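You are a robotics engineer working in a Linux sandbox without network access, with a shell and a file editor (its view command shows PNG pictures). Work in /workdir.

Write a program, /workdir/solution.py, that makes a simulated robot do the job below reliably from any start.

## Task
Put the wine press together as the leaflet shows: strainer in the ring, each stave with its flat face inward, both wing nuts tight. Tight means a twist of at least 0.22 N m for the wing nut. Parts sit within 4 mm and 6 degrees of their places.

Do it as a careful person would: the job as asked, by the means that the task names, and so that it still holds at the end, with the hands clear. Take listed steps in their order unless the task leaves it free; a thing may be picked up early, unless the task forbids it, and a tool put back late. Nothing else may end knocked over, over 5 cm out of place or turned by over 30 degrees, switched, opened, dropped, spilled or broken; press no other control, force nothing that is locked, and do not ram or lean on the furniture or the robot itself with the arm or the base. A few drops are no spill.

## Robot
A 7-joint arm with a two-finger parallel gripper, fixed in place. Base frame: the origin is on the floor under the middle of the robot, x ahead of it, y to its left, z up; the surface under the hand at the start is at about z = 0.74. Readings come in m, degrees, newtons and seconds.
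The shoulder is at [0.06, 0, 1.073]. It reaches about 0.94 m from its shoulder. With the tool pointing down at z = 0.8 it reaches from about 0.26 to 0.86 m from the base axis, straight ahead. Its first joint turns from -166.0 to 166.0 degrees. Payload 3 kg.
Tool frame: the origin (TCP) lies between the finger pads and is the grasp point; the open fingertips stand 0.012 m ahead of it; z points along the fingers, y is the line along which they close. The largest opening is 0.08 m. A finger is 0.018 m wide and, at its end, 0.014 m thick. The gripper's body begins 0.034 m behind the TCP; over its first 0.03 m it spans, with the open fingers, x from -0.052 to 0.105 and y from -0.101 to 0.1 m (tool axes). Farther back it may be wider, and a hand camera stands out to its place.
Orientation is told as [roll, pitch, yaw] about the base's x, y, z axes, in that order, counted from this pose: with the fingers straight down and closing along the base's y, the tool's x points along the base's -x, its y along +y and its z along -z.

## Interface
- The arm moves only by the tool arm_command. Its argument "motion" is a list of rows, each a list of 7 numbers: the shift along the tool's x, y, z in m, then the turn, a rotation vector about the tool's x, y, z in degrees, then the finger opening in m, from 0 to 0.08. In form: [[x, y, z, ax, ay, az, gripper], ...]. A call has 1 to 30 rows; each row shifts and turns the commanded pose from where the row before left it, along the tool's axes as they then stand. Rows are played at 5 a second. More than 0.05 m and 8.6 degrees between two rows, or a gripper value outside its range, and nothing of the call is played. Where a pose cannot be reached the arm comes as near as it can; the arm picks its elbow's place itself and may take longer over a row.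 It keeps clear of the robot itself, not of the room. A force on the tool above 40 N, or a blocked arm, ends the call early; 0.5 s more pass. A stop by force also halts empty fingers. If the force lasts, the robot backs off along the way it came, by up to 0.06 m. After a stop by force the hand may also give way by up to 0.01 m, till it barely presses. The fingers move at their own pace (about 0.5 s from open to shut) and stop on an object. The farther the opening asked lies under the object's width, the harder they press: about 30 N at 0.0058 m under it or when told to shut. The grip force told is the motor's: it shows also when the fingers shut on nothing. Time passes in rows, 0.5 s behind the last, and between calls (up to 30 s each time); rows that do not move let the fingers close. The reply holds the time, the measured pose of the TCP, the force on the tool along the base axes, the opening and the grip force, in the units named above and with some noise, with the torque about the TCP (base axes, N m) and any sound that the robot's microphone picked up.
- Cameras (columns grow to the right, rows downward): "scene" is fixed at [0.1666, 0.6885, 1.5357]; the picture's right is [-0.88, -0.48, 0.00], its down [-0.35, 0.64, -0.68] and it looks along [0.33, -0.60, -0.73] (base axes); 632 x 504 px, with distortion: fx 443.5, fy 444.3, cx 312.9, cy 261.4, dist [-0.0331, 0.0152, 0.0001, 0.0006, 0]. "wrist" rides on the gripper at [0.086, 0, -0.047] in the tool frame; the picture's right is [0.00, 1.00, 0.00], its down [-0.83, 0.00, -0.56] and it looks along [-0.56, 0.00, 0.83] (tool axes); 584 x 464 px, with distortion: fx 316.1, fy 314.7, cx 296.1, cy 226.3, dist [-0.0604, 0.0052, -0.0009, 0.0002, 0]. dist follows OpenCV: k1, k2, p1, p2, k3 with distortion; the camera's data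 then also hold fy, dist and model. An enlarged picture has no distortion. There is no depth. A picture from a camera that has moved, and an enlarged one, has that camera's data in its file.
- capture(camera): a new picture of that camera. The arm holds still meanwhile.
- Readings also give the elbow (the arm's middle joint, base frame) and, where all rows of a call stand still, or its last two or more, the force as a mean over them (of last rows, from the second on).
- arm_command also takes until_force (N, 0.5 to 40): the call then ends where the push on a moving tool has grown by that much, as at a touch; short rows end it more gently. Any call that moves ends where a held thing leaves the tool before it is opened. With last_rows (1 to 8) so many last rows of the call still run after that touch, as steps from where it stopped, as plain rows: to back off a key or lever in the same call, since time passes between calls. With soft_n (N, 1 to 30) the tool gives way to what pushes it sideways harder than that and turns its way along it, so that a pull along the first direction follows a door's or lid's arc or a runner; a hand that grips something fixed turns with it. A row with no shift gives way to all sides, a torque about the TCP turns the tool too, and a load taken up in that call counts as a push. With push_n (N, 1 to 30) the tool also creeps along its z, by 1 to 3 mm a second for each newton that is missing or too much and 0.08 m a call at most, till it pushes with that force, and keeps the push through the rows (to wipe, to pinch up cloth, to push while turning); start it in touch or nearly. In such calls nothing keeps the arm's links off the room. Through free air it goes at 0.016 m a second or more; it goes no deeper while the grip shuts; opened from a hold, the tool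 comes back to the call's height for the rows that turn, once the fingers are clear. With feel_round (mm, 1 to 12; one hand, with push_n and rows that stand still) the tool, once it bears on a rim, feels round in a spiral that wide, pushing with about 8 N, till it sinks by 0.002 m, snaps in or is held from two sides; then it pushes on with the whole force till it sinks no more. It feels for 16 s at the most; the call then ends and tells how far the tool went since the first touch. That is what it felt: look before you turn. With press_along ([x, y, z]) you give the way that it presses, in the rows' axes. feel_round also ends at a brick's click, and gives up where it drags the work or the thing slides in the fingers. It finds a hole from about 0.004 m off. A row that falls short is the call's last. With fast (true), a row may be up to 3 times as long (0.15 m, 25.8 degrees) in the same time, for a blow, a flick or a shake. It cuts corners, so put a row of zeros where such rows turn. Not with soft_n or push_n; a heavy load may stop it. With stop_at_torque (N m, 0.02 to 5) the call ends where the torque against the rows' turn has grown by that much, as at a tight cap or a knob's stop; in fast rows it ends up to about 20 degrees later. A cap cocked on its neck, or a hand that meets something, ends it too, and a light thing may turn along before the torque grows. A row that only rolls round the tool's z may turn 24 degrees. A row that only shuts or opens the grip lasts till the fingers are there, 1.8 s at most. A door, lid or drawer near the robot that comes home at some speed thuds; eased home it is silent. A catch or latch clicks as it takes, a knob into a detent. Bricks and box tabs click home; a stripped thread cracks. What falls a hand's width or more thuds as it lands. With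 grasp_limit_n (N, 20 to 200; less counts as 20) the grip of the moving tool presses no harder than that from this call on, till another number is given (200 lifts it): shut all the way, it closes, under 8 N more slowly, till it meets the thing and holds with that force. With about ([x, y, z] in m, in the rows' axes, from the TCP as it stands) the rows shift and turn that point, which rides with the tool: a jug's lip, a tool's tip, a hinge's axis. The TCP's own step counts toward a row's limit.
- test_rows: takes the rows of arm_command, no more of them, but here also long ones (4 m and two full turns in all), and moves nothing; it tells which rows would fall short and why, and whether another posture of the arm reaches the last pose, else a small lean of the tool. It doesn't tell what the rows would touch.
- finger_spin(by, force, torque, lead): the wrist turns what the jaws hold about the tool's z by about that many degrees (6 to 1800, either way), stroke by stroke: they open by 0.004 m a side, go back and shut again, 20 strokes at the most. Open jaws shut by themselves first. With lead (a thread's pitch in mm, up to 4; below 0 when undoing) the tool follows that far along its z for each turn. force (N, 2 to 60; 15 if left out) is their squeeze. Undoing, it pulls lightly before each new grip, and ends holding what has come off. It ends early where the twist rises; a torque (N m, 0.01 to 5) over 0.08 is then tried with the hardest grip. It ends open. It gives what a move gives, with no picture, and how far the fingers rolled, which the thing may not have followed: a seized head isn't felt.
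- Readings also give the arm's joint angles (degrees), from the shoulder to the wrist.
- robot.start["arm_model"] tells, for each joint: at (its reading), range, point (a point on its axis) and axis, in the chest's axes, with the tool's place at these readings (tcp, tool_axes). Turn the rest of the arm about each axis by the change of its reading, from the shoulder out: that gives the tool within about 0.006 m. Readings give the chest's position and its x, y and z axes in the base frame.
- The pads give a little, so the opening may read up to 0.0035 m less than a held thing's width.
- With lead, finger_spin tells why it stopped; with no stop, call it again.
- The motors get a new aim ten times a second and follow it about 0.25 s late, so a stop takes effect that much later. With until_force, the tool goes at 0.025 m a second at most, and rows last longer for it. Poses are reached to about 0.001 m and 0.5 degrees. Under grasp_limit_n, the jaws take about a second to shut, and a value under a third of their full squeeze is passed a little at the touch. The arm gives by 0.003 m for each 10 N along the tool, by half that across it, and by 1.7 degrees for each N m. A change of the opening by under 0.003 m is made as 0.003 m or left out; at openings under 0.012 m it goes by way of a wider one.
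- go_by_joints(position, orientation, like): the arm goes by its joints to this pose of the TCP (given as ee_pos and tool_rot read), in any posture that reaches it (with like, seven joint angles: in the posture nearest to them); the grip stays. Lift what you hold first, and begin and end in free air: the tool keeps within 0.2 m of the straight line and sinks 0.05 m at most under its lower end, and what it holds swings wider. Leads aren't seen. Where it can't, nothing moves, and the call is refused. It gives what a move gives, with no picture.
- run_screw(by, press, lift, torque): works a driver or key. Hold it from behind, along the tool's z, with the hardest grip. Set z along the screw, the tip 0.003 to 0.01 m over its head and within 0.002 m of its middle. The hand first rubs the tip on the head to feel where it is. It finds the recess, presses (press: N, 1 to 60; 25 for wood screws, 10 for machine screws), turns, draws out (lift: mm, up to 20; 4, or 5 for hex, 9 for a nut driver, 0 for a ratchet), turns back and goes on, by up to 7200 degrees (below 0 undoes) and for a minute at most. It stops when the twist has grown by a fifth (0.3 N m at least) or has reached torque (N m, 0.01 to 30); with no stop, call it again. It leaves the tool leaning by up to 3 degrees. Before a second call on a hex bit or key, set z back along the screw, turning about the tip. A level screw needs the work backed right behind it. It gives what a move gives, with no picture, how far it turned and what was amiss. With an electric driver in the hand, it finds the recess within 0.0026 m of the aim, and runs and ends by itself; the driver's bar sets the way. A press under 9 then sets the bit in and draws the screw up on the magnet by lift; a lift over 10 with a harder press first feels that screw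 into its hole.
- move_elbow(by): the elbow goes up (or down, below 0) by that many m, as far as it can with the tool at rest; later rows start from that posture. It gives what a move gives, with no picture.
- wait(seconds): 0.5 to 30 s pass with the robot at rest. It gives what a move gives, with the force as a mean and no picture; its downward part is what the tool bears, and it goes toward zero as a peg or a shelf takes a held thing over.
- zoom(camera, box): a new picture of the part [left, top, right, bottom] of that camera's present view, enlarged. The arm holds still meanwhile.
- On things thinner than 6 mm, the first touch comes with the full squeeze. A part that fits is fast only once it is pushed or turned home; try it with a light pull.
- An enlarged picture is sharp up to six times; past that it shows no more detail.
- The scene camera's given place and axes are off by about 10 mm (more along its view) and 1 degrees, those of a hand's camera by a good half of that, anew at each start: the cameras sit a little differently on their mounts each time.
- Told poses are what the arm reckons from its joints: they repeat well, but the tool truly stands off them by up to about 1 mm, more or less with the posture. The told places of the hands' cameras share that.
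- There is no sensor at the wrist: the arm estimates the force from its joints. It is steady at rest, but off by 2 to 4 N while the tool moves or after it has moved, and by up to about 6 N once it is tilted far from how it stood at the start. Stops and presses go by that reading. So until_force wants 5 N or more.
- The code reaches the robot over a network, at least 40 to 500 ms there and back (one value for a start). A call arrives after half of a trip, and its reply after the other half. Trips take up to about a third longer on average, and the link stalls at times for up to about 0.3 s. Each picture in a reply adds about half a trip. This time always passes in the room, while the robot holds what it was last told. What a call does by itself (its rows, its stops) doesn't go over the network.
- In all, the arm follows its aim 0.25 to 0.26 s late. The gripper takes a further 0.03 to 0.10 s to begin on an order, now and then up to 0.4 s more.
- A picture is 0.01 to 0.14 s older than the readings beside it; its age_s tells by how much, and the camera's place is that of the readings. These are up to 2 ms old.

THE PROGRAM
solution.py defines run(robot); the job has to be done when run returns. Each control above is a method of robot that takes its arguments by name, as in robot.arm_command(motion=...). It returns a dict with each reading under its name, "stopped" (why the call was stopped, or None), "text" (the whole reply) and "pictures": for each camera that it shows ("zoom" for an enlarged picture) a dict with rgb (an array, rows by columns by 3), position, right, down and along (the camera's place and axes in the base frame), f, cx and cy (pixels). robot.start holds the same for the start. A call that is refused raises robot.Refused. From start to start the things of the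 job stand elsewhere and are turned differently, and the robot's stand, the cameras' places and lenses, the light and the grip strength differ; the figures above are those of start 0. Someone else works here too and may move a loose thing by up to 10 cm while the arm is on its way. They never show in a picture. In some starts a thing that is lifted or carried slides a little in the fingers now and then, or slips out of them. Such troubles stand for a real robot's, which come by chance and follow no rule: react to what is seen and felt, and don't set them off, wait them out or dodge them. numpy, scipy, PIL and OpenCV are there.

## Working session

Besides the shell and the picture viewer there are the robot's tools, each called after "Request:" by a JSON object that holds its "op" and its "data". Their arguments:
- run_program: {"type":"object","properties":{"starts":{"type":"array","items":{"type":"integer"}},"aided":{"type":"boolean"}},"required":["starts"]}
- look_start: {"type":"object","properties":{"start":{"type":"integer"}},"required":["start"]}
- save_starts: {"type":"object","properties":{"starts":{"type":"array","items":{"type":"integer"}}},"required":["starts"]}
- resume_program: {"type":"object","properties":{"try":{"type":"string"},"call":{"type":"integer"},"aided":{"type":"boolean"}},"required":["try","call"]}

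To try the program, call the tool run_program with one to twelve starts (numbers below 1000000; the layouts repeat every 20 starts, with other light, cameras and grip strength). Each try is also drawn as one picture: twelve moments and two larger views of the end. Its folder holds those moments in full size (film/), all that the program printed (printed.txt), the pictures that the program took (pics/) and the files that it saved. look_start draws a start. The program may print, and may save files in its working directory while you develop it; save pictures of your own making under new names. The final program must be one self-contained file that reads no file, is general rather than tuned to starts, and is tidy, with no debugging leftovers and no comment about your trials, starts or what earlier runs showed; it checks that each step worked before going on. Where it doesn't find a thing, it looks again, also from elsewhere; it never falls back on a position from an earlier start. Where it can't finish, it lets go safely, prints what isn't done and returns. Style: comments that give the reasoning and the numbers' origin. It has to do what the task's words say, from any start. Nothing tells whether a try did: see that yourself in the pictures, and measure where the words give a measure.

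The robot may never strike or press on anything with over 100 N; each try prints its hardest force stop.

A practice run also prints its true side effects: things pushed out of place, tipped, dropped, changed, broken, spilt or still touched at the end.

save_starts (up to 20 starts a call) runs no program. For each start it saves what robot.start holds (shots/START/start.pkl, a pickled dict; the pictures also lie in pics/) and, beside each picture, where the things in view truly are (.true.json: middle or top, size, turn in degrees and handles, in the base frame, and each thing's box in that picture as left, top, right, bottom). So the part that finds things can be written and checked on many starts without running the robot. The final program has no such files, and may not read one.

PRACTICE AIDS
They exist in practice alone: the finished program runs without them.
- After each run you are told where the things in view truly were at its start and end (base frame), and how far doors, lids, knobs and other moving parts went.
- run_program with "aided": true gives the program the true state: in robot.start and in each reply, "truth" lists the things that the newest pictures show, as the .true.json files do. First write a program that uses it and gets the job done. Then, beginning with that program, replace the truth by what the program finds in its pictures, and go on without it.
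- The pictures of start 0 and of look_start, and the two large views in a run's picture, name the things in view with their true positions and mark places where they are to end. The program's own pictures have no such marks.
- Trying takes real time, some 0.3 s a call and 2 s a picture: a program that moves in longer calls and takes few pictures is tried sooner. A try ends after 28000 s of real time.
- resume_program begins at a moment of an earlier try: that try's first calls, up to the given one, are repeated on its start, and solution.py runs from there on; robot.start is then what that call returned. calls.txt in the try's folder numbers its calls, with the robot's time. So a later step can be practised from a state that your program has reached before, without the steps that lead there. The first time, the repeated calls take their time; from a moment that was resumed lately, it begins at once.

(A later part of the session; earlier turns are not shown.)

```bash
cd /workdir && cat src/f_strays.py src/g_nuts.py src/h_job.py
```

```text
# --------------------------------------------------------------------- fallen staves

BAR_TURN = 5   # degrees between the directions in which bars are sought


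def bar_scores(picture, points, known):
    """For each direction in the picture, how much it looks like the middle of a stave at each point:
    a long straight edge 5 to 13 mm off on either side.  A stave has the rack's colour, so that only
    its edges tell it, and those of the known body do not count."""
    plain = np.ones(picture.size[::-1], np.float32)
    if known:
        edges = Edges(picture, known)
        for pixel, along in zip(edges.pixels, edges.along):
            cv2.line(plain, *np.rint([pixel - 4 * along, pixel + 4 * along]).astype(int), 0, 3)
    pixels = picture.project(points)
    scale, half = 0.001 / picture.pixel_size(points.mean(0)), 260   # the cells are millimetres
    square = np.stack(np.meshgrid(*[np.arange(-half, half + 1)] * 2), -1)
    scores = []
    for angle in range(0, 180, BAR_TURN):
        axes = turn(z=angle)[:2, :2]
        grid = (picture.size / 2 + scale * square @ axes.T).astype(np.float32)
        colours = cv2.blur(picture.sample(grid), (7, 1))
        edge = contrast(np.roll(colours, 1, 0) - np.roll(colours, -1, 0))
        edge = edge / (edge + 3 * FAINTEST_EDGE) * cv2.remap(plain, grid, None, cv2.INTER_LINEAR)
        lines = cv2.blur(cv2.dilate(edge, np.ones((3, 1))), (95, 1))
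        sides = cv2.dilate(np.maximum(lines - cv2.blur(lines, (1, 21)), 0), np.ones((9, 1)))
        bars = np.sqrt(np.roll(sides, 9, 0) * np.roll(sides, -9, 0))
        column, row = np.rint((pixels - picture.size / 2) @ axes / scale + half).clip(0, 2 * half).astype(int).T
        scores.append(bars[row, column])
    return np.array(scores).T


def bar_poses(pictures, points, floor, known, count=20):
    """Poses, about their middles, of the staves that several pictures agree on best, among the
    points and no lower than the floor."""
    scores = [bar_scores(picture, points, known) for picture in pictures]
    best = np.argsort(-sum(score.max(1) for score in scores))[:6000]
    points = points[best]
    ways = np.array([turn(z=yaw) @ turn(y=lean) for lean in range(90, -1, -6)
                     for yaw in np.arange(0, 360, 5 / np.sin(np.radians(max(lean, 1))))])
    total = 0
    for picture, score in zip(pictures, scores):
        slopes = np.stack([picture.project(points + 0.001 * d) - picture.project(points) for d in np.eye(3)], -1)
        du, dv = (slopes @ ways[:, :3, 2].T).transpose(1, 0, 2)
        index = np.rint(np.degrees(np.arctan2(dv, du)) / BAR_TURN).astype(int) % score.shape[1]
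        total = total + np.take_along_axis(score[best], index, 1)
    total[points[:, 2:] - STAVE_LENGTH / 2 * ways[:, 2, 2] < floor - 0.004] = 0
    poses = []
    for _ in range(count):
        i, k = np.unravel_index(total.argmax(), total.shape)
        poses.append(shift(*points[i]) @ ways[k])
        axis = ways[k, :3, 2]
        near = (norm(np.cross(points - points[i], axis)) < 0.012) & (norm(points - points[i]) < 0.04)
        total[np.ix_(near, np.abs(ways[:, :3, 2] @ axis) > 0.94)] = 0
    return poses


class Retriever(Handler):
    """A stave that slips may come to lie anyhow, on the rack or against it, so it is sought in space."""

    def stave_fit(self, stave, poses, spread, pictures):
        """The best (agreement, pose) of a stave near any of some poses; spread is in its own axes."""
        others, trials = bodies(other for other in self.known(stave) if not other.lost), [(0.0, poses[0])]
        for pose in poses:
            share, pose = self.fitted(stave, pose, spread, *pictures, frame=pose @ shift(*stave.middle))
            points = apply(pose, stave.points)
            shown = sum(np.mean(picture.inside(picture.project(points))) > 0.6 for picture in pictures)
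            # Its axis is 6.5 mm under its faces.  The ends may be in a hole, of which the models know nothing.
            axis = apply(pose, stave.middle + np.outer(np.linspace(-0.03, 0.03, 13), UP))
            if shown > 1 and points[:, 2].min() > self.table - 0.004 and distance(axis, others).min() > 0.003:
                trials.append((share, pose))
        return max(trials, key=by_merit)

    def scan(self, stave, centre):
        """Likely poses of a stave within 0.14 m of a point of the table, from four pictures."""
        span = np.arange(-0.14, 0.141, 0.004)
        known = bodies(other for other in self.known(stave) if not other.lost)
        floor = centre + np.stack(np.meshgrid(span, span, [0.0]), -1).reshape(-1, 3)
        pictures = []
        for yaw, pitch in ((0, 34), (-75, 5), (45, 0), (165, 5)):
            self.look_at(centre, bearing(centre - SHOULDER) + yaw, pitch)
            pictures.append(self.arm.picture(centre + 1.3 * (floor - centre)))
        # It can be high up only where it has the press to lean on.
        points = np.vstack([floor + UP * z for z in np.arange(0.006, 0.125, 0.004)])
        points = points[(points[:, 2] < self.table + 0.075) | (norm((points - self.pan.centre())[:, :2]) < 0.1)]
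        bars = bar_poses(pictures, points[distance(points, known) > 0.002], self.table, known)
        tries = [[bar @ turn(z=roll) @ shift(*-stave.middle) for roll in range(0, 180, 45)] for bar in bars]
        holes = [self.rack.pose @ hole for hole in RACK_HOLES] + [self.ring.pose @ slot for slot in SLOTS]
        tries += [[hole] for hole in holes if norm((at(hole) - centre)[:2]) < 0.15]
        found = [self.stave_fit(stave, poses, [0.003, 0.003, 0.008, 3, 3, 12], pictures) for poses in tries]
        return [pose for share, pose in sorted(found, key=lambda trial: -trial[0])[:2] if share > 0.52]

    def identify(self, part, pose, spread=ROUGH):
        """A stave is seen from three sides, which tells its faces apart."""
        if part.shapes is not STAVE:
            return super().identify(part, pose, spread)
        part.pose, pictures = pose, []
        across = bearing(pose[:3, 2]) + 90 if 30 < lean_of(pose) < 150 else yaw_of(pose)
        for yaw, pitch in ((across, -5), (across + 90, 20), (across + 180, -5)):
            self.look_at(part.centre(), yaw, pitch)
            pictures.append(self.picture_of(part, 0.014))
        for spread in ([0.002, 0.002, 0.003, 3, 3, 6], [0.001, 0.001, 0.001, 1, 1, 2]):
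            share, pose = self.stave_fit(part, [pose, pose @ turn(z=180)], spread, pictures)
        if share < 0.6:   # models laid on the rack or on plank joints reach 0.55
            return False
        part.pose, part.lost = pose @ OTHER_END_UP if lean_of(pose) > 90 else pose, False
        return True

    def find(self, part, spread=ROUGH):
        if part.shapes is not STAVE:
            return super().find(part, spread)
        if part.carrier:
            super().find(part.carrier)
        fell = part.pose
        if not part.lost and self.identify(part, fell):
            return
        part.carrier, part.lost, scanned = None, True, []
        for centre in (at(fell), at(self.rack.pose), at(self.pan.pose)):
            centre = np.r_[centre[:2], self.table]
            if all(norm(centre - other) > 0.04 for other in scanned):
                if any(self.identify(part, pose) for pose in self.scan(part, centre)):
                    return
                scanned.append(centre)
        part.pose = fell
        super().find(part)


# ------------------------------------------------------------------------ wing nuts

THREAD_PITCH = 0.00125   # an 8 mm thread
TIGHT = 0.36             # N m; 0.22 is asked, and the arm's estimate may be off by 0.1
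WEDGE_FORCE = 20         # N, the softest grip there is; behind the wings it makes 0.5 to 0.6 N m


def crank_pose(hub, angle, yaw, side, wrist):
    """The pose in which one finger of the open hand bears on the wing that points along angle.

    hub is the point of the stud's axis at the fingertip's height.  The hand keeps its yaw, and the
    wrist stays where it is, a level offset from the axis, so that only the finger circles."""
    half = np.array([0.00875, 0.00675, 0])   # of the fingertip's section
    along, ahead = heading(angle - yaw), heading(angle - yaw - 90)
    # The fingertip's leading corner pushes 17 mm from the axis.  It changes over to the next
    # corner a little before the wing is parallel to the side between them.
    corner = half * np.tanh(3 * heading(angle - yaw - 100))
    middle = (0.017 - corner @ along) * along - (WING_HALF + half @ np.abs(ahead)) * ahead
    tip = hub + apply(turn(z=yaw), middle)
    back = hub + wrist + UP * (WRIST + FINGERTIP) - tip
    lean = np.degrees(np.cross(UP, back / norm(back)))
    return shift(*tip) @ turn(*lean) @ hand_down([0, 0, 0], yaw) @ shift(0, -side * (0.04 + half[1]), -FINGERTIP)


class NutFitter(Retriever):
    """The crossbar's handle leaves the hand a third of a turn at most.  So a nut is started on its
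    stud in the fingers, run down with one fingertip, and tightened in the fingers again."""

    def fitted(self, part, pose, spread, *pictures, frame=None):
        """However a lying nut has rocked, it is noted as level.  The fingers have to take it level, or
        the lower one would meet the table."""
        if part not in self.nuts or part is self.held or lean_of(pose) < 45:
            return super().fitted(part, pose, spread, *pictures, frame=frame)
        trial = functools.partial(super().fitted, part)
        share, pose = max((trial(pose @ turn(z=rock), spread, *pictures)
                           for rock in ((0, NUT_ROCK, -NUT_ROCK) if lean_of(pose) < 105 else (0,))), key=by_merit)
        return share, pose @ turn(z=np.degrees(np.arctan(-pose[2, 0] / pose[2, 1])))

    def identify(self, part, pose, spread=ROUGH):
        found = super().identify(part, pose, spread)
        if found and part in self.nuts:
            part.carrier = next((stud for stud in self.studs if norm(at(stud.pose) - at(part.pose)) < 0.015), None)
        return found

    def sight_press(self):
        """Turning a nut can shift the whole press.  Its crossbar shows best, and has under 1 mm of play."""
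        share, pose = self.fitted(self.crossbar, self.crossbar.pose, np.multiply(NEAR, [2, 2, 0.5, 1, 1, 1]),
                                  self.picture_of(self.crossbar))
        if share > SURE:
            self.put(self.pan, pose @ inv(self.crossbar.pose) @ self.pan.pose)
        return share > SURE

    def sight(self, part):
        """A stud has too few edges to be found alone, and the nut in the hand may hide it."""
        if part not in self.studs:
            return super().sight(part)
        if not self.sight_press():
            return False
        self.measure(part, [0.001, 0.001, 0, 0, 0, 0])
        return True

    def start_nut(self, nut, stud):
        seat = Seat(stud, turns(shift(z=-0.003), 15), 0.003, twist=50)
        nut.attempts += 1
        self.install(nut, seat, lambda height: height < 0.0025 and self.thread_takes(seat.twist))
        self.let_go(0.012)
        nut.carrier = stud

    def thread_takes(self, twist):
        """Turn the held nut with a light push; True if it then withstands a light pull."""
        pushed, axis = shift(z=-0.0008) @ self.arm.aim, at(self.arm.pose @ self.grasp)
        turned = [swung(pushed, axis, -angle) for angle in np.linspace(0, twist, 11)[1:]]
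        if not self.arm.play(turned):
            raise Trouble("the wing nut would not turn")
        self.arm.rest()
        height = self.arm.pose[2, 3]
        self.arm.play(line(self.arm.aim, shift(z=0.005) @ self.arm.aim, 0.001), until_force=5)
        self.arm.rest()
        if self.arm.pose[2, 3] - height > 0.0025:
            self.arm.go(raised(self.arm.aim, height + 0.008))
            self.arm.go(raised(pushed, height + 0.008))
            return False
        self.arm.go(raised(self.arm.aim, height))
        return True

    def see_nut(self, nut, stud, yaw):
        """Measure a nut on its stud, with the wings near yaw; returns the gap under it."""
        self.arm.opening = 0.08
        for side, pitch in ((None, 15), (70, 5), (-70, 5)):
            self.look_at(at(stud.pose), side and side + bearing(at(stud.pose) - SHOULDER), pitch)
            if not self.sight_press():
                self.find(self.pan)
                continue
            top = self.crossbar.pose[2, 3] + BAR_TOP
            nut.pose = level([*at(stud.pose)[:2], nut.pose[2, 3]], yaw)
            picture = self.picture_of(nut, 0.015)
            share, pose = max((self.fitted(nut, shift(z=lift) @ nut.pose @ turn(z=more), [0.001] * 3 + [0, 0, 12], picture)
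                               for more in (0, -30, 30, 60, -60, 90) for lift in (0, (top - nut.pose[2, 3]) / 2)),
                              key=by_merit)
            if share > 0.6:   # with one wing right and the other wrong, a fit reaches 0.55
                nut.pose, stud.pose = pose, shift(*(at(pose) - at(stud.pose))[:2]) @ stud.pose
                return pose[2, 3] - top
        nut.carrier, nut.lost = None, True
        raise Trouble("the wing nut is not on its stud")

    def crank(self, nut, angle):
        """Push a wing round by an angle; False if it met resistance before that."""
        def pose(turned, setting):
            hub = at(nut.pose) + UP * (0.0155 - THREAD_PITCH * max(turned, 0) / 360)
            return crank_pose(hub, yaw_of(nut.pose) - turned, *setting)

        outward = bearing(nut.centre() - self.pan.centre())
        # The last turn is the lowest, where the handle is most in the way.
        options = [(100 * norm(wrist), 0.08, [[pose(angle - back, setting) for back in range(360, 0, -45)]], setting)
                   for yaw in range(0, 360, 15) for side in (1, -1)
                   for wrist in [apply(turn(z=outward), [out, across, 0]) for out in (0.03, 0.06, 0, -0.04, -0.08)
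                                 for across in (0, 0.06, -0.06, 0.12, -0.12)]
                   for setting in [(outward + yaw, side, wrist)]]
        _, self.arm.opening, _, setting = self.choose(options, nut, nut.carrier, self.pan)
        start = pose(-35, setting)   # well behind the wing
        self.travel(shift(z=0.02) @ start)
        if self.arm.feel(start):
            raise Trouble("the finger did not get in behind the wing")
        turned = np.arange(-20, angle + 20, 20)
        poses = [pose(t, setting) for t in turned]
        done = self.arm.play(poses, until_force=9)
        self.arm.go(raised(self.arm.aim, self.arm.aim[2, 3] + 0.02))
        reached = turned[np.argmin([norm((at(p) - at(self.arm.pose))[:2]) for p in poses])]
        return done, yaw_of(nut.pose) - reached

    def tighten(self, nut):
        """Shut the fingers aslant behind the wings, which drives them on by up to 20 degrees; returns
        the torque that took.  The arm is at rest meanwhile, when its reading is at its best."""
        options = []
        for half, lean, way in itertools.product((0, 180), range(0, 48, 8), range(0, 360, 30)):
            # From 32 degrees behind, the fingers' edges meet the wings just inside their tips.  A
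            # leaning finger is broader.
            hand = turn(*lean * heading(way)) @ hand_down([0, 0, 0], yaw_of(nut.pose) + half - 90 + 32 + 0.4 * lean)
            tool = shift(*at(nut.pose) + 0.016 * UP) @ hand @ shift(z=-0.004)
            options.append((0.2 * lean, 0.054, [[tool @ shift(z=-0.07), tool]]))
        _, opening, ((approach, tool),) = self.choose(options, nut)
        self.arm.opening = opening
        self.travel(approach)
        if self.descend(tool):
            self.arm.play(line(self.arm.aim, approach, 0.01))
            raise Trouble("the fingers did not get round the wing nut")
        torques = []
        for width, limit in ((opening, 200), (0.0, WEDGE_FORCE), (opening, 200)):
            self.arm.grip(width, limit)
            self.arm.rest()
            torques.append(self.arm.reply["ft_torque"][2])
        self.arm.go(approach, pace=0.015)
        return torques[1] - (torques[0] + torques[2]) / 2

    def fit_nut(self, stud):
        nut = self.held or min((nut for nut in self.nuts if nut.carrier in (None, stud)),
                               key=lambda nut: (nut.carrier is None, not nut.lost, nut.attempts))
        if self.held is None and nut.carrier is None:
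            self.find(nut)
        if nut.carrier is None:
            self.start_nut(nut, stud)
        elif nut.carrier is not stud:
            raise Trouble("the wing nut is on the other stud")
        yaw, loose = yaw_of(nut.pose), True
        for _ in range(16):
            gap = self.see_nut(nut, stud, yaw)
            # The gap is seen to a millimetre or so; for the rest, what the finger has felt counts.
            if loose or gap > 0.003:
                loose, yaw = self.crank(nut, 360 * np.clip(gap / THREAD_PITCH + 1, 2, 4))
            else:
                torque = self.tighten(nut)
                if torque > TIGHT:
                    return
                loose, yaw = torque < 0.08, yaw_of(nut.pose) - 15
        raise Trouble("the wing nut does not get tight")


# -------------------------------------------------------------------------- the job

# The task allows 4 mm and 6 degrees; a margin is kept for the error of measuring.
GAP_ALLOWED, ANGLE_ALLOWED = 0.003, 4.5


class Job(NutFitter):

    def __init__(self, arm):
        super().__init__(arm)
        ring, pan = self.ring, self.pan
        self.seats = {
            ring: Seat(pan, turns(shift(z=PAN_FLOOR), 30), PAN_RIM - PAN_FLOOR, (0.0, 0.005)),
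            self.strainer: Seat(ring, turns(STANDING, 30), RING_HEIGHT),
            self.hoop: Seat(ring, turns(shift(z=SLOT_FLOOR + HOOP_STEP), 30), STAVE_LENGTH - HOOP_STEP, (0.01, 0.0115)),
            self.crossbar: Seat(pan, turns(shift(z=POST_SHOULDER - BAR_BOTTOM), 180), STUD_TOP - POST_SHOULDER,
                                vantage=(0.05, 0.04, -0.04))}
        self.slots = [Seat(ring, [slot], RING_HEIGHT - SLOT_FLOOR, (0.0, 0.004, 0.008, 0.0115)) for slot in SLOTS]

    def get_bearings(self):
        if not self.spots:
            self.survey()
        self.calibrate()
        self.find(self.pan)
        for stud, x in zip(self.studs, (POST_X, -POST_X)):
            stud.pose, stud.carrier = self.pan.pose @ shift(x, 0, STUD_TOP), self.pan
        self.find(self.crossbar)
        self.count_staves()

    def inspect(self, part, seat):
        """Measure a part that was let go in its seat; returns its shift and angle from there."""
        seated = min(map(seat.placed, seat.poses), key=lambda pose: norm(as_step(inv(pose) @ part.pose)[3:]))
        self.arm.go(raised(self.arm.aim, self.arm.aim[2, 3] + 0.02))
        self.arm.rest()
        picture = self.picture_of(part, 0.012)
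        share, pose = max((self.fitted(part, pose, [0.001, 0.001, 0.002, 1.5, 1.5, 1.5], picture)
                           for pose in (seated, shift(z=0.006) @ seated)), key=by_merit)
        if share < SURE:
            part.lost = True
            raise Trouble(f"the {part.name} is not to be seen in its place")
        part.pose = pose
        return seat.miss(part)

    def mount(self, part, seat):
        part.attempts += 1
        self.install(part, seat)
        self.let_go()
        for _ in range(5):
            gap, angle = self.inspect(part, seat)
            if norm(gap) < GAP_ALLOWED and angle < ANGLE_ALLOWED:
                part.carrier = seat.carrier
                return
            if not 0.001 < gap[2] < seat.entry:
                break
            # It hangs on its way down, and is pressed where it stands highest.
            points = part.cloud()
            top = apply(part.pose, [0, 0, STAVE_LENGTH]) if part.shapes is STAVE else points[points[:, 2].argmax()]
            self.press(top, gap[2] + 0.004, 10)
        raise Trouble(f"the {part.name} does not sit in its place")

    def mount_stave(self, seat):
        """A fallen stave goes first, since it is in the way; if it cannot be got at, it waits until the rack
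        is emptier.  Of those in the rack the far ones go first, while the near ones need not be reached over."""
        waiting = sorted((stave for stave in self.staves if stave.carrier is not self.ring),
                         key=lambda stave: (stave.attempts, stave.carrier is not None, -norm(stave.centre() - SHOULDER)))
        for stave in waiting:
            with contextlib.suppress(Stuck):
                if self.held in (None, stave):
                    return self.mount(stave, seat)
        raise Stuck("no stave can be brought to the slot")

    def steps(self):
        def mounting(part):
            return part.name, functools.partial(self.mount, part, self.seats[part])

        return [("finding the parts", self.get_bearings), mounting(self.ring), mounting(self.strainer),
                *[(f"stave {i + 1}", functools.partial(self.mount_stave, slot)) for i, slot in enumerate(self.slots)],
                mounting(self.hoop), mounting(self.crossbar),
                *[(f"wing nut {i + 1}", functools.partial(self.fit_nut, stud)) for i, stud in enumerate(self.studs)]]

    def persist(self, name, action, tries=10):
        """Do a step, and again from what is then seen if it goes wrong; False if it never works."""
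        for self.setbacks in range(tries):
            try:
                if self.setbacks:
                    self.recover()
                if self.held and self.setbacks % 2 == 0:   # a fresh grip may do better
                    self.set_down(self.held)
                action()
                return True
            except (Trouble, self.arm.robot.Refused) as trouble:
                print(f"{name}: {trouble}")
        return False

    def withdraw(self):
        """Set down what is still held, and take the hand up and back, clear of everything."""
        self.recover()
        if self.held:
            self.set_down(self.held)
        self.travel(drawn_in(raised(self.arm.aim, self.ceiling() + 0.15), 0.4))

    def release(self):
        """The last resort: lower the held part until something bears it, and open the fingers."""
        self.descend(raised(self.arm.aim, self.table + self.hang(self.arm.aim) - 0.002))
        self.let_go()


def run(robot):
    job = Job(Arm(robot))
    undone = list(itertools.dropwhile(lambda step: job.persist(*step), job.steps()))
    if not job.persist("clearing the hand", job.withdraw, 2) and job.held:
        job.persist("letting go", job.release, 2)
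    print("Not done: " + ", ".join(name for name, _ in undone) if undone else "The wine press is assembled.")
```

```bash
cd /workdir && cat src/a_geometry.py
```

```text
"""Assemble the wine press as its leaflet shows.

Order of the leaflet: ring into the pan, strainer into the ring, twice six staves,
hoop, crossbar, two wing nuts.

Every part is found by its colour and outline in a picture laid flat on the table, and
then measured by fitting a model of its edges to an enlarged wrist picture.  The same
fit tells how a part hangs in the fingers and whether it sits in its place afterwards.

Lengths are in metres and angles in degrees.  Poses are 4 x 4 matrices.  The sizes of the
parts were measured in enlarged pictures, those of the hand come from the robot's data.
"""
import contextlib
import copy
import functools
import heapq
import itertools

import cv2
import numpy as np
from scipy.optimize import least_squares
from scipy.spatial.transform import Rotation

# ---------------------------------------------------------------------------- poses

UP = np.array([0.0, 0.0, 1.0])


def by_merit(trial):
    """The key by which (merit, pose) pairs are compared."""
    return trial[0]


def shift(x=0.0, y=0.0, z=0.0):
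    T = np.eye(4)
    T[:3, 3] = x, y, z
    return T


def turn(x=0.0, y=0.0, z=0.0):
    """Rotation by a rotation vector."""
    T = np.eye(4)
    T[:3, :3] = cv2.Rodrigues(np.radians([x, y, z]))[0]
    return T


def step(d):
    """Six numbers, a shift and a rotation vector, as a pose."""
    return shift(*d[:3]) @ turn(*d[3:6])


def as_step(T):
    return np.r_[T[:3, 3], Rotation.from_matrix(T[:3, :3]).as_rotvec(degrees=True)]


def inv(T):
    return np.linalg.inv(T)


def apply(T, points):
    return np.asarray(points) @ T[:3, :3].T + T[:3, 3]


def at(T):
    return T[:3, 3].copy()


def norm(v):
    return np.linalg.norm(v, axis=-1)


def bearing(v):
    return np.degrees(np.arctan2(v[1], v[0]))


def heading(angle):
    """The level unit vector of a bearing."""
    a = np.radians(angle)
    return np.array([np.cos(a), np.sin(a), 0 * a]).T


def yaw_of(T):
    return bearing(T[:3, 0])


def lean_of(T):
    return np.degrees(np.arccos(np.clip(T[2, 2], -1, 1)))


def wrap(angle, period=360.0):
    return (angle + period / 2) % period - period / 2


def level(position, yaw=0.0):
    return shift(*position) @ turn(z=yaw)


def swung(T, point, angle):
    """A pose turned about the vertical through a point."""
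    return level(point, angle) @ shift(*-point) @ T


def hand_down(position, yaw, pitch=0.0):
    """Tool pose with the fingers down.  The camera is on the side opposite to yaw; a
    positive pitch lifts it, and at 34 degrees it looks straight down."""
    return level(position, yaw) @ turn(y=pitch) @ turn(y=180)


# --------------------------------------------------------------------------- shapes

SKIN = 0.0002   # solids shrink by this in sight tests, so that they do not hide their own edges


def steps(a, b, spacing):
    return np.linspace(a, b, 2 + int(np.max(np.abs(b - a)) / spacing))


def line_points(a, b, spacing, wanted=0):
    """Points along a line, with its direction.  To have as many as wanted they may be four times as close."""
    n = max(2, int(norm(b - a) / spacing), min(wanted, int(4 * norm(b - a) / spacing)))
    share = (np.arange(n) + 1) / (n + 1)
    return np.c_[a + np.outer(share, b - a), np.tile((b - a) / norm(b - a), (n, 1))]


class Shape:
    """A profile drawn out along z.  edges says which of its edges show in pictures
    ("all", "top" or None); a shape that is not solid hides nothing."""

    def __init__(self, z0, z1, pose, edges, solid):
        self.z0, self.z1, self.edges, self.solid = z0, z1, edges, solid
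        self.pose = np.eye(4) if pose is None else pose

    def heights(self):
        return {"all": (self.z0, self.z1), "top": (self.z1,)}[self.edges]

    def between_ends(self, P, D):
        """The stretch of each ray P + t D, 0 < t < 1, between the shape's two ends."""
        ends = (np.array([[self.z0 + SKIN], [self.z1 - SKIN]]) - P[:, 2]) / (D[:, 2] + 1e-12)
        return np.maximum(ends.min(0), 0), np.minimum(ends.max(0), 1)

    def distance(self, P):
        """Signed distance of points; beside corners it errs on the small side."""
        side = self.profile_distance(P[..., :2])
        end = np.maximum(self.z0 - P[..., 2], P[..., 2] - self.z1)
        return np.hypot(np.maximum(side, 0), np.maximum(end, 0)) + np.minimum(np.maximum(side, end), 0)

    def surface(self, spacing):
        """Points all over the surface, in the axes of the part that the shape belongs to."""
        rim = self.rim(spacing)
        spans = [steps(lo, hi, spacing) for lo, hi in zip(rim.min(0), rim.max(0))]
        face = np.array(list(itertools.product(*spans)))
        face = face[self.profile_distance(face) < -0.001]
        layers = [(rim, z) for z in steps(self.z0, self.z1, spacing)] + [(face, self.z0), (face, self.z1)]
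        return apply(self.pose, np.vstack([np.c_[xy, np.full(len(xy), z)] for xy, z in layers]))


class Prism(Shape):
    """Corners run anticlockwise; a solid prism has to be convex.  wanted is the number of points
    for short edges that are to have a say beside the long ones."""

    def __init__(self, corners, z0, z1, pose=None, edges="all", solid=True, wanted=0):
        super().__init__(z0, z1, pose, edges, solid)
        self.corners, self.wanted = np.array(corners, float), wanted
        sides = np.roll(self.corners, -1, 0) - self.corners
        self.normals = sides[:, ::-1] * [1, -1] / norm(sides)[:, None]
        self.offsets = (self.normals * self.corners).sum(1)

    def profile_distance(self, xy):
        return (xy @ self.normals.T - self.offsets).max(-1)

    def rim(self, spacing):
        return np.vstack([steps(a, b, spacing)[1:] for a, b in zip(self.corners, np.roll(self.corners, -1, 0))])

    def blocks(self, P, D):
        first, last = self.between_ends(P, D)
        rate = D[:, :2] @ self.normals.T + 1e-12
        cross = (self.offsets - SKIN - P[:, :2] @ self.normals.T) / rate
        return (np.maximum(first, np.where(rate < 0, cross, 0).max(1))
                < np.minimum(last, np.where(rate > 0, cross, 1).min(1)))

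    def outline(self, eye, spacing):
        lines = []
        for a, b in zip(self.corners, np.roll(self.corners, -1, 0)):
            lines += [(np.r_[a, z], np.r_[b, z]) for z in self.heights()]
            if self.edges == "all":
                lines.append((np.r_[a, self.z0], np.r_[a, self.z1]))
        return np.vstack([line_points(a, b, spacing, self.wanted) for a, b in lines])


class Tube(Shape):
    def __init__(self, inner, outer, z0, z1, pose=None, edges="all", solid=True):
        super().__init__(z0, z1, pose, edges, solid)
        self.inner, self.outer = inner, outer

    def profile_distance(self, xy):
        r = norm(xy)
        return np.maximum(r - self.outer, self.inner - r) if self.inner else r - self.outer

    def rim(self, spacing):
        angles = np.linspace(0, 360, max(8, int(2 * np.pi * self.outer / spacing)), endpoint=False)
        return self.outer * heading(angles)[:, :2]

    def blocks(self, P, D):
        first, last = self.between_ends(P, D)
        speed = (D[:, :2] ** 2).sum(1) + 1e-12
        nearest = np.clip(-(P[:, :2] * D[:, :2]).sum(1) / speed, first, last)
        r_first, r_near, r_last = (norm(P[:, :2] + t[:, None] * D[:, :2]) for t in (first, nearest, last))
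        return (first < last) & (r_near < self.outer - SKIN) & (np.maximum(r_first, r_last) > self.inner + SKIN)

    def outline(self, eye, spacing):
        rows = []
        for r, z in itertools.product([r for r in (self.inner, self.outer) if r], self.heights()):
            a = np.linspace(0, 2 * np.pi, max(12, int(2 * np.pi * r / spacing)), endpoint=False)
            rows.append(np.c_[r * np.cos(a), r * np.sin(a), z + 0 * a, -np.sin(a), np.cos(a), 0 * a])
        if self.edges == "all" and norm(eye[:2]) > 1.5 * self.outer:
            for side in (-1, 1):   # the two lines where the sight grazes the mantle
                a = np.arctan2(eye[1], eye[0]) + side * np.arccos(self.outer / norm(eye[:2]))
                xy = self.outer * np.array([np.cos(a), np.sin(a)])
                rows.append(line_points(np.r_[xy, self.z0], np.r_[xy, self.z1], spacing))
        return np.vstack(rows)


def box(x0, x1, y0, y1, z0, z1, **options):
    return Prism([(x0, y0), (x1, y0), (x1, y1), (x0, y1)], z0, z1, **options)


def place(shapes, pose):
    """A body: a list of (shape, the shape's pose)."""
    return [(shape, pose @ shape.pose) for shape in shapes]


def moved(body, T):
    return [(shape, T @ pose) for shape, pose in body]


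def surface(shapes, spacing=0.007):
    """The spacing is under the width of the thinnest things that stand about: studs and handle."""
    return np.vstack([shape.surface(spacing) for shape in shapes if shape.solid])


def hidden(points, eye, body):
    out = np.zeros(len(points), bool)
    for shape, pose in body:
        if shape.solid:
            back = inv(pose)
            P = apply(back, points)
            out |= shape.blocks(P, apply(back, eye) - P)
    return out


def distance(points, body):
    return np.min([shape.distance(apply(inv(pose), points)) for shape, pose in body if shape.solid],
                  axis=0, initial=np.inf)


# ---------------------------------------------------------------------------- parts
# A part's origin is the middle of its underside, with z up as it sits in the press.

SIDEWAYS = turn(x=90)   # for profiles drawn in x and z

# Pan: x runs through the posts, and the spout is at -y.
PAN_FLOOR, PAN_RIM, POST_X, POST_SHOULDER, STUD_TOP = 0.045, 0.0577, 0.104, 0.172, 0.196
SPOUT = (0.0, -0.095, 0.042)
PAN = [Tube(0.0818, 0.0871, 0.036, PAN_RIM, edges="top"), Tube(0, 0.085, 0.0, PAN_FLOOR, edges=None),
       box(-0.006, 0.006, -0.11, -0.085, 0.025, 0.05, edges=None)]
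for half in (turn(), turn(z=180)):
    PAN += [box(0.085, 0.117, -0.0125, 0.0125, 0.036, 0.0485, pose=half, edges="top"),
            Tube(0, 0.007, 0.047, POST_SHOULDER, pose=half @ shift(POST_X)),
            Tube(0, 0.004, POST_SHOULDER - 0.001, STUD_TOP - 0.001, pose=half @ shift(POST_X), edges=None),
            Tube(0, 0.003, POST_SHOULDER, STUD_TOP, pose=half @ shift(POST_X), edges="top")]
    for corner in (half @ turn(z=45), half @ turn(z=135)):   # a foot, and a lug that centres the ring
        PAN += [box(0.06, 0.1, -0.008, 0.008, 0, 0.036, pose=corner, edges=None),
                box(0.0695, 0.076, -0.005, 0.005, 0.04, PAN_RIM, pose=corner, edges=None)]
STUD = [Tube(0, 0.004, -0.009, -0.001), Tube(0, 0.003, -0.002, 0, edges="top")]   # from its tip down

# Ring: twelve slots, the first on x.  Of bright metal only the top face shows, since the
# sides mirror the table.
RING_IN, RING_OUT, RING_HEIGHT, SLOT_RADIUS, SLOT_FLOOR = 0.0473, 0.068, 0.02, 0.057, 0.004
SLOTS = [turn(z=30 * k) @ shift(SLOT_RADIUS, 0, SLOT_FLOOR) for k in range(12)]
RING = [Tube(RING_IN, RING_OUT, 0, RING_HEIGHT, edges="top")]
RING += [box(-0.00516, 0.00516, -0.01216, 0.01216, 0, RING_HEIGHT - SLOT_FLOOR, pose=slot, edges="top", solid=False)
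         for slot in SLOTS]

KNOB_TOP = 0.032
STRAINER = [Tube(0, 0.0463, 0, 0.004, edges="top"), Tube(0, 0.0045, 0.003, 0.019, edges=None),
            Tube(0, 0.009, 0.018, KNOB_TOP, edges="top")]

# Stave: the flat face is at -x; the other face is stepped back alike at both ends.
STAVE_LENGTH, TENON, HOOP_STEP = 0.105, 0.016, 0.089
STAVE = [box(-0.005, 0.005, -0.0119, 0.0119, 0, STAVE_LENGTH, edges=None),
         box(0, 0.008, -0.0119, 0.0119, TENON, HOOP_STEP, edges=None),
         Prism([(-0.005, 0), (0.005, 0), (0.005, TENON), (0.008, TENON), (0.008, HOOP_STEP), (0.005, HOOP_STEP),
                (0.005, STAVE_LENGTH), (-0.005, STAVE_LENGTH)], -0.0119, 0.0119, SIDEWAYS, solid=False, wanted=10)]
OTHER_END_UP = shift(z=STAVE_LENGTH) @ turn(x=180)

RACK_TOP = 0.0217
RACK_HOLES = [shift(0.052 * (i - 1), 0.056 * (j - 1.5), 0.006) for i in range(3) for j in range(4)]
RACK = [box(-0.072, 0.072, -0.1092, 0.1092, 0, RACK_TOP)]
RACK += [box(-0.0055, 0.0055, -0.0125, 0.0125, 0, RACK_TOP - 0.006, pose=hole, edges="top", solid=False)
         for hole in RACK_HOLES]

# Hoop: its inner edges are chamfered.
HOOP_IN, HOOP_OUT, HOOP_HEIGHT = 0.0635, 0.0684, 0.018
HOOP = [Tube(0.0647, HOOP_OUT, 0, HOOP_HEIGHT), Tube(HOOP_IN, 0.066, 0.002, HOOP_HEIGHT - 0.002, edges=None)]

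# Crossbar with its pressing plate, spindle and handle; the bar and the handle run along x.
BAR_BOTTOM, BAR_TOP, HANDLE_HEIGHT = 0.032, 0.046, 0.118
ALONG_HANDLE = shift(z=HANDLE_HEIGHT) @ turn(y=90)
CROSSBAR = [box(-0.118, 0.118, -0.015, 0.015, BAR_BOTTOM, BAR_TOP), Tube(0, 0.049, 0, 0.011, edges="top"),
            Tube(0, 0.012, 0.01, 0.058, edges=None), Tube(0, 0.006, 0.05, 0.11, edges=None),
            Tube(0, 0.01, 0.106, 0.126, edges="top"), Tube(0, 0.004, -0.05, 0.05, pose=ALONG_HANDLE, edges=None),
            Tube(0, 0.007, 0.047, 0.065, pose=ALONG_HANDLE), Tube(0, 0.007, -0.065, -0.047, pose=ALONG_HANDLE)]
CROSSBAR += [Tube(0, 0.0048, 0, BAR_TOP, pose=shift(x), edges="top", solid=False) for x in (-POST_X, POST_X)]

# Wing nut: the wings lie in x and z.  Their outer edges are parallel, which makes a grip.
HUB_RADIUS, HUB_HEIGHT, WING_REACH, WING_MIDDLE, WING_HALF = 0.0096, 0.012, 0.0228, 0.018, 0.0022
WING = [(0.008, 0.002), (0.0139, 0.004), (0.0229, 0.0142), (0.0227, 0.0216), (0.019, 0.0249), (0.012, 0.0219),
        (0.008, 0.012)]
NUT = [Tube(0.004, HUB_RADIUS, 0, HUB_HEIGHT)]
NUT += [Prism(WING, -WING_HALF, WING_HALF, pose=half @ SIDEWAYS) for half in (turn(), turn(z=180))]

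# The leaflet's stands, 0.415 m wide and 0.265 m tall, with x running back from the foot.  The printed
# side leans back by 0.14 m, the blank side by 0.04 m; each gets 15 mm of margin.
STAND_FOOT = [box(0, 0.12, -0.2075, 0.2075, 0, 0.01)]
BEHIND_FOOT = [box(0.12, 1, -1, 1, 0, 0.01)]
STANDS = {printed: [Prism([(-0.015, 0), (0.2, 0), (0.2, 0.28), (setback - 0.015, 0.28)], -0.222, 0.222, pose=SIDEWAYS)]
          for printed, setback in ((True, 0.14), (False, 0.04))}

FINGERTIP = 0.012   # ahead of the TCP


def hand_shapes(opening):
    """The hand in tool axes: fingers, body, the housing at -x, the camera, the wrist."""
    shapes = []
    for half in (turn(), turn(z=180)):
        shapes += [box(-0.009, 0.009, opening / 2, opening / 2 + 0.014, -0.008, FINGERTIP, pose=half),
                   box(-0.011, 0.011, opening / 2 + 0.006, opening / 2 + 0.028, -0.036, -0.007, pose=half)]
    return shapes + [box(-0.0175, 0.0175, -0.101, 0.101, -0.055, -0.034),
                     box(-0.028, 0.028, -0.101, 0.101, -0.105, -0.055),
                     box(-0.052, -0.02, -0.025, 0.025, -0.1, -0.045),
                     box(0.07, 0.105, -0.02, 0.02, -0.07, -0.034), box(0.02, 0.08, -0.008, 0.008, -0.09, -0.055),
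                     Tube(0, 0.05, -0.26, -0.1)]


@functools.cache
def hand_points(opening):
    shapes = hand_shapes(opening)
    return np.vstack([surface(shapes[:-1]), surface(shapes[-1:], 0.015)])
```

```bash
cd /workdir && cat dev/ed.py dev/dbg.py dev/e5.py dev/sim.py dev/t19.py lg.sh; cat dev/layouts.py
```

```text
import os
os.chdir('/workdir')
def sub(f,a,b):
    s=open(f).read(); assert s.count(a)>=1,(f,a); open(f,'w').write(s.replace(a,b,1))
def span(f,a,b,new):
    s=open(f).read(); i=s.index(a); j=s.index(b,i) if b else len(s); open(f,'w').write(s[:i]+new+s[j:])
A,B,C,D,E_,S,F,G=['src/'+n for n in ('a_geometry.py','b_vision.py','c_arm.py','d_bench.py','e_handler.py','f_strays.py','g_nuts.py','h_job.py')]


# ---- development only
import pickle, time, traceback
np.set_printoptions(precision=4,suppress=True,linewidth=200)
SHOTS=[]; LOG=open('log.txt','w'); CUR={}
def log(*t):
    a=CUR.get('arm'); print(f"{a.reply['time']:6.1f}" if a else '',*t,file=LOG,flush=True)
def rgb(pic): return np.clip(np.exp(pic.log)-16,0,255).astype(np.uint8)[:,:,::-1].copy()
def draw(pic,body,others=(),im=None,col=None):
    im=rgb(pic) if im is None else im
    if not body: return im
    e=Edges(pic,body,others)
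    if len(e.points)==0: return im
    limit=max(1.0,0.00035/pic.pixel_size(e.points[0]));o,f=e.nearest(2.5*limit)
    for u,ok in zip(e.pixels,f&(abs(o)<limit)): cv2.circle(im,tuple((u*16).astype(int)),18,col or ((0,255,0) if ok else (255,0,255)),-1,cv2.LINE_AA,4)
    return im
def snap(name,pic,body=(),others=()):
    n=f'{len(SHOTS):03d}_{name.replace(" ","")}'; cv2.imwrite(n+'.jpg',draw(pic,body,others),[1,85]);SHOTS.append(name); return n
def state(a):
    l=a.reply; return f"p {at(a.pose)} pol {polar(a.pose)[3:].round(0)} F {l['contact_force']} T {l['ft_torque']} w {l['gripper_width']} {(l['stopped'] or '')[:50]}"
def say(a,*t): log(*t,'|',state(a))
def P(T): return f'[{at(T).round(4)} yaw {yaw_of(T):.1f} lean {lean_of(T):.1f}]'
def D(A,B):
    d=as_step(inv(A)@B); return f'{((at(B)-at(A))*1e3).round(1)}{d[3:].round(1)}'
def wrapm(cls,name,after):
    f=getattr(cls,name)
    def g(self,*a,**k):
        t=time.time()
        try: r=f(self,*a,**k)
        except Trouble as e: log('!!',name,e); raise
        after(self,r,time.time()-t,*a,**k); return r
    setattr(cls,name,g)
_init=Arm.__init__
def _i(self,robot): _init(self,robot); CUR['arm']=self
Arm.__init__=_i
_pic=Arm.picture
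def _p(self,points=None):
    p=_pic(self,points); CUR['n']=CUR.get('n',0)+1; p.n=CUR['n']; return p
Arm.picture=_p
FITS=[]
def _fit(self,r,dt,part,pose,spread,picture,*more,frame=None):
    others=bodies(self.known(*self.family(part)))+(moved(bodies(self.family(part)[1:]),r[1]@inv(part.pose)) if part.pose is not None else [])
    if len(more)==3 and r[0]<.5: return
    n=snap(part.name,picture,place(part.shapes,r[1]),others) if not more or r[0]>.55 else ''
    FITS.append((picture.n,part.name,r[1],r[0],self.arm.correction,self.arm.pose,self.arm.width,part is self.held,[(o.name,o.pose) for o in self.known(part)]))
    log('  fit',n,'pic',picture.n,'HELD' if part is self.held else '',round(r[0],2),D(pose,r[1]),P(r[1]))
wrapm(Bench,'fitted',_fit)
wrapm(Bench,'choose',lambda s,r,dt,*a,**k: log('  choose',f'{dt:.1f}s cost {r[0]:.0f} open {r[1]:.3f}',[polar(l[-1])[[1,3,4,5]].round(2).tolist() for l in r[2]]))
wrapm(Arm,'feel',lambda s,r,dt,pose,*a,**k: say(s,'  feel',r,'left',((at(pose)-at(s.pose))*1e3).round(1)))
wrapm(Arm,'grip',lambda s,r,dt,o,*a: say(s,'  grip',o,s.reply['finger_force']))
wrapm(Arm,'untwist',lambda s,r,dt,g: say(s,'  UNTWIST',D(g,s.pose),s.reply['joint angles']))
for _n in ('scan','identify','set_down','crank','tighten','see_nut','thread_takes','recover','find','take','bring','set_in','let_go','calibrate','survey','count_staves','press','inspect','review'):
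    for _c in (Bench,Handler,Retriever,NutFitter,Job):
        if _n in _c.__dict__: wrapm(_c,_n,lambda s,r,dt,*a,_n=_n,**k: log(_n,getattr(a[0],'name','') if a else '',f'{dt:.0f}s',r if _n in('identify','inspect','review','crank','tighten','see_nut','thread_takes') else ''))
def dump(): pickle.dump(FITS,open('fits.pkl','wb'))
_play=Arm.play
def _pl(self,poses,**k):
    r=_play(self,poses,**k)
    if not r and not (k.get('until_force')==6): say(self,'  STOP',len(poses),k)
    if 'heard' in self.reply['text'] or 'sound' in self.reply['text']: log('  SOUND',[l for l in self.reply['text'].split('\n') if 'heard' in l or 'sound' in l])
    return r
Arm.play=_pl

_steps=Job.steps
def _s(self):
    def logged(name,action):
        def go():
            log('=====',name,self.setbacks)
            if self.setbacks>5 or self.arm.reply['time']>3000: raise RuntimeError('dev abort')
            action()
        return name,go
    return [logged(*s) for s in _steps(self) if not any(s[0].startswith(k) for k in SKIP)]
Job.steps=_s
_run=run
SKIP=()
def run(robot):
    t=time.time()
    try: _run(robot)
    except Exception: print(traceback.format_exc()[-900:])
    dump(); print('real',round(time.time()-t))
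from lib import *
import time
class FA(Arm):
    def __init__(s,pose,width):
        s.pose=s.aim=pose; s.width=width; s.opening=.03; s.asked=0
        s.mount=np.eye(4); s.mount[:3,:3]=np.array([[0,1,0],[-.83,0,-.56],[-.56,0,.83]]).T; s.mount[:3,3]=.086,0,-.047
    def reaches(s,p): s.asked+=1; return True
def state(run,n,name):
    """Job as it stood at a fit; returns job, part"""
    R=Run(run); f=[f for f in R.fits if f[0]==n and f[1]==name][-1]
    j=Job(FA(f[5],f[6])); pool=j.loose+j.staves+j.studs
    def give(nm,T):
        p=next(p for p in pool if p.name==nm and p.pose is None); p.pose=T; return p
    part=give(name,f[2])
    for nm,T in f[8]: give(nm,T)
    j.table=j.pan.pose[2,3]
    ps=[loadpic(x,np.zeros(6)) for x in R.files[:4]]
    from t4 import screen
    [screen(p) for p in ps]; views=[(p,p.eye*[1,1,0]+[0,0,.74]) for p in ps[:3]]
    j.tint=np.median(np.vstack([(lambda c,s,_:chroma(c[s]))(*flat_view(p,s,.15,.01)) for p,s in views]),0)
    j.map_table(views,bearing(ps[1].eye-SHOULDER)); j.look_at=lambda *a:None; j.arm.picture=lambda:ps[3]; j.map_stands(ps[:3]); del j.look_at,j.arm.picture
    return j,part
class Done(Exception): pass
def plan(j,f,*a):
    ch=j.choose
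    def c(o,*b):
        o=list(o); t=time.time()
        try: r=ch(o,*b)
        except Stuck: print('  stuck',len(o),round(time.time()-t,1)); raise Done
        print('  options',len(o),round(time.time()-t,1),'s cost',round(r[0]),'open',r[1],[polar(l[-1])[[1,3,4,5]].round(2).tolist() for l in r[2]]); j.last=r; raise Done
    j.choose=c
    try: f(*a)
    except Done: pass
    del j.choose
from sim import *
j,p=state('030_start15',187,'wing nut')
R=Run('030_start15'); p.pose=max([f for f in R.fits if f[0]==187],key=lambda f:f[3])[2]
for s in j.studs: s.carrier=j.pan
stud=j.studs[0]; print(at(stud.pose),polar(stud.pose)[:2])
seat = Seat(stud, turns(shift(z=-0.003), 15), 0.003, twist=50)
rows=[]
for g in NUT_GRIPS:
    for cost,legs,pose,drop in seat.ways(inv(g[3])):
        leg=legs[0]; st=[strain(t) for t in leg]
        cr=[j.crowding(t,g[1],[p]) for t in leg] if max(st)<np.inf else None
        if cr: rows.append((polar(leg[0])[[1,3,4,5]].round(2).tolist(),[round(float(posture(t)[0]),3) for t in leg],np.round(cr,1).tolist(),round(float(posture(j.aloft(leg[0]))[0]),3),strain(j.aloft(leg[0]))))
print(len(rows))
for r in rows:
    if max(r[2])<np.inf: print(r)
def why(tool,opening):
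    pts=apply(tool,hand_points(opening)); out=[(round(float(j.leeway(pts)),4),'fix')]
    for q in j.known(p): out.append((round(float(distance(pts,q.body()).min()),4),q.name))
    return min(out)
best=[]
for g in NUT_GRIPS:
    for cost,legs,pose,drop in seat.ways(inv(g[3])):
        leg=legs[0]
        if max(strain(t) for t in leg)<np.inf: best.append((min(why(t,g[1]) for t in leg),polar(leg[0])[[1,3,4,5]].round(2).tolist()))
for b in sorted(best,reverse=True)[:8]: print(b)
#!/bin/sh
# lg.sh run 'step' : condensed log from a step on
awk -v p="===== $2" 'index($0,p){f=1} f' runs/$1/log.txt | cut -c1-${W:-200} | grep -v -E "fit +pic|fit [0-9]+_wingnut.* 0\.[0-5][0-9]? \[|review .* True|find .*s $|identify .* True|fit [0-9]+_(pan|rack|crossbar|ring).* 0\.[7-9]"
from lib import *
def truth(i):
    T={}
    for c in('scene','wrist'):
        for t in json.load(open(f'/workdir/shots/{i}/pics/000_{c}.true.json'))['things']:
            L=T.setdefault(t['name'],[])
            if not any(norm(np.array(t['centre'])-o['centre'])<.005 for o in L): L.append(t)
    return T
def panpose(i):
    t=truth(i)['press pan'][0]; return level([*t['centre'][:2],.74],t['yaw'])@shift(y=.0125)
if __name__=='__main__':
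  for i in range(20):
    pan=panpose(i);o=[]
    for s in(1,-1):
        p=apply(pan,[s*.104,0,0])-[.06,0,0];o.append((norm(p[:2]).round(3),round(wrap(yaw_of(pan)+90*(1-s)-bearing(p)))))
    T=truth(i);R=lambda n:[round(float(max(norm(np.array(t['centre'][:2])-[.06,0]) for t in T[n])),2)] if n in T else None
    print(i,at(pan)[:2].round(3),sorted(o,reverse=True),'stave',R('oak stave'),'str',R('round strainer'),'hoop',R('basket hoop'),'bar',R('press crossbar'),'ring',R('stave ring'))
```

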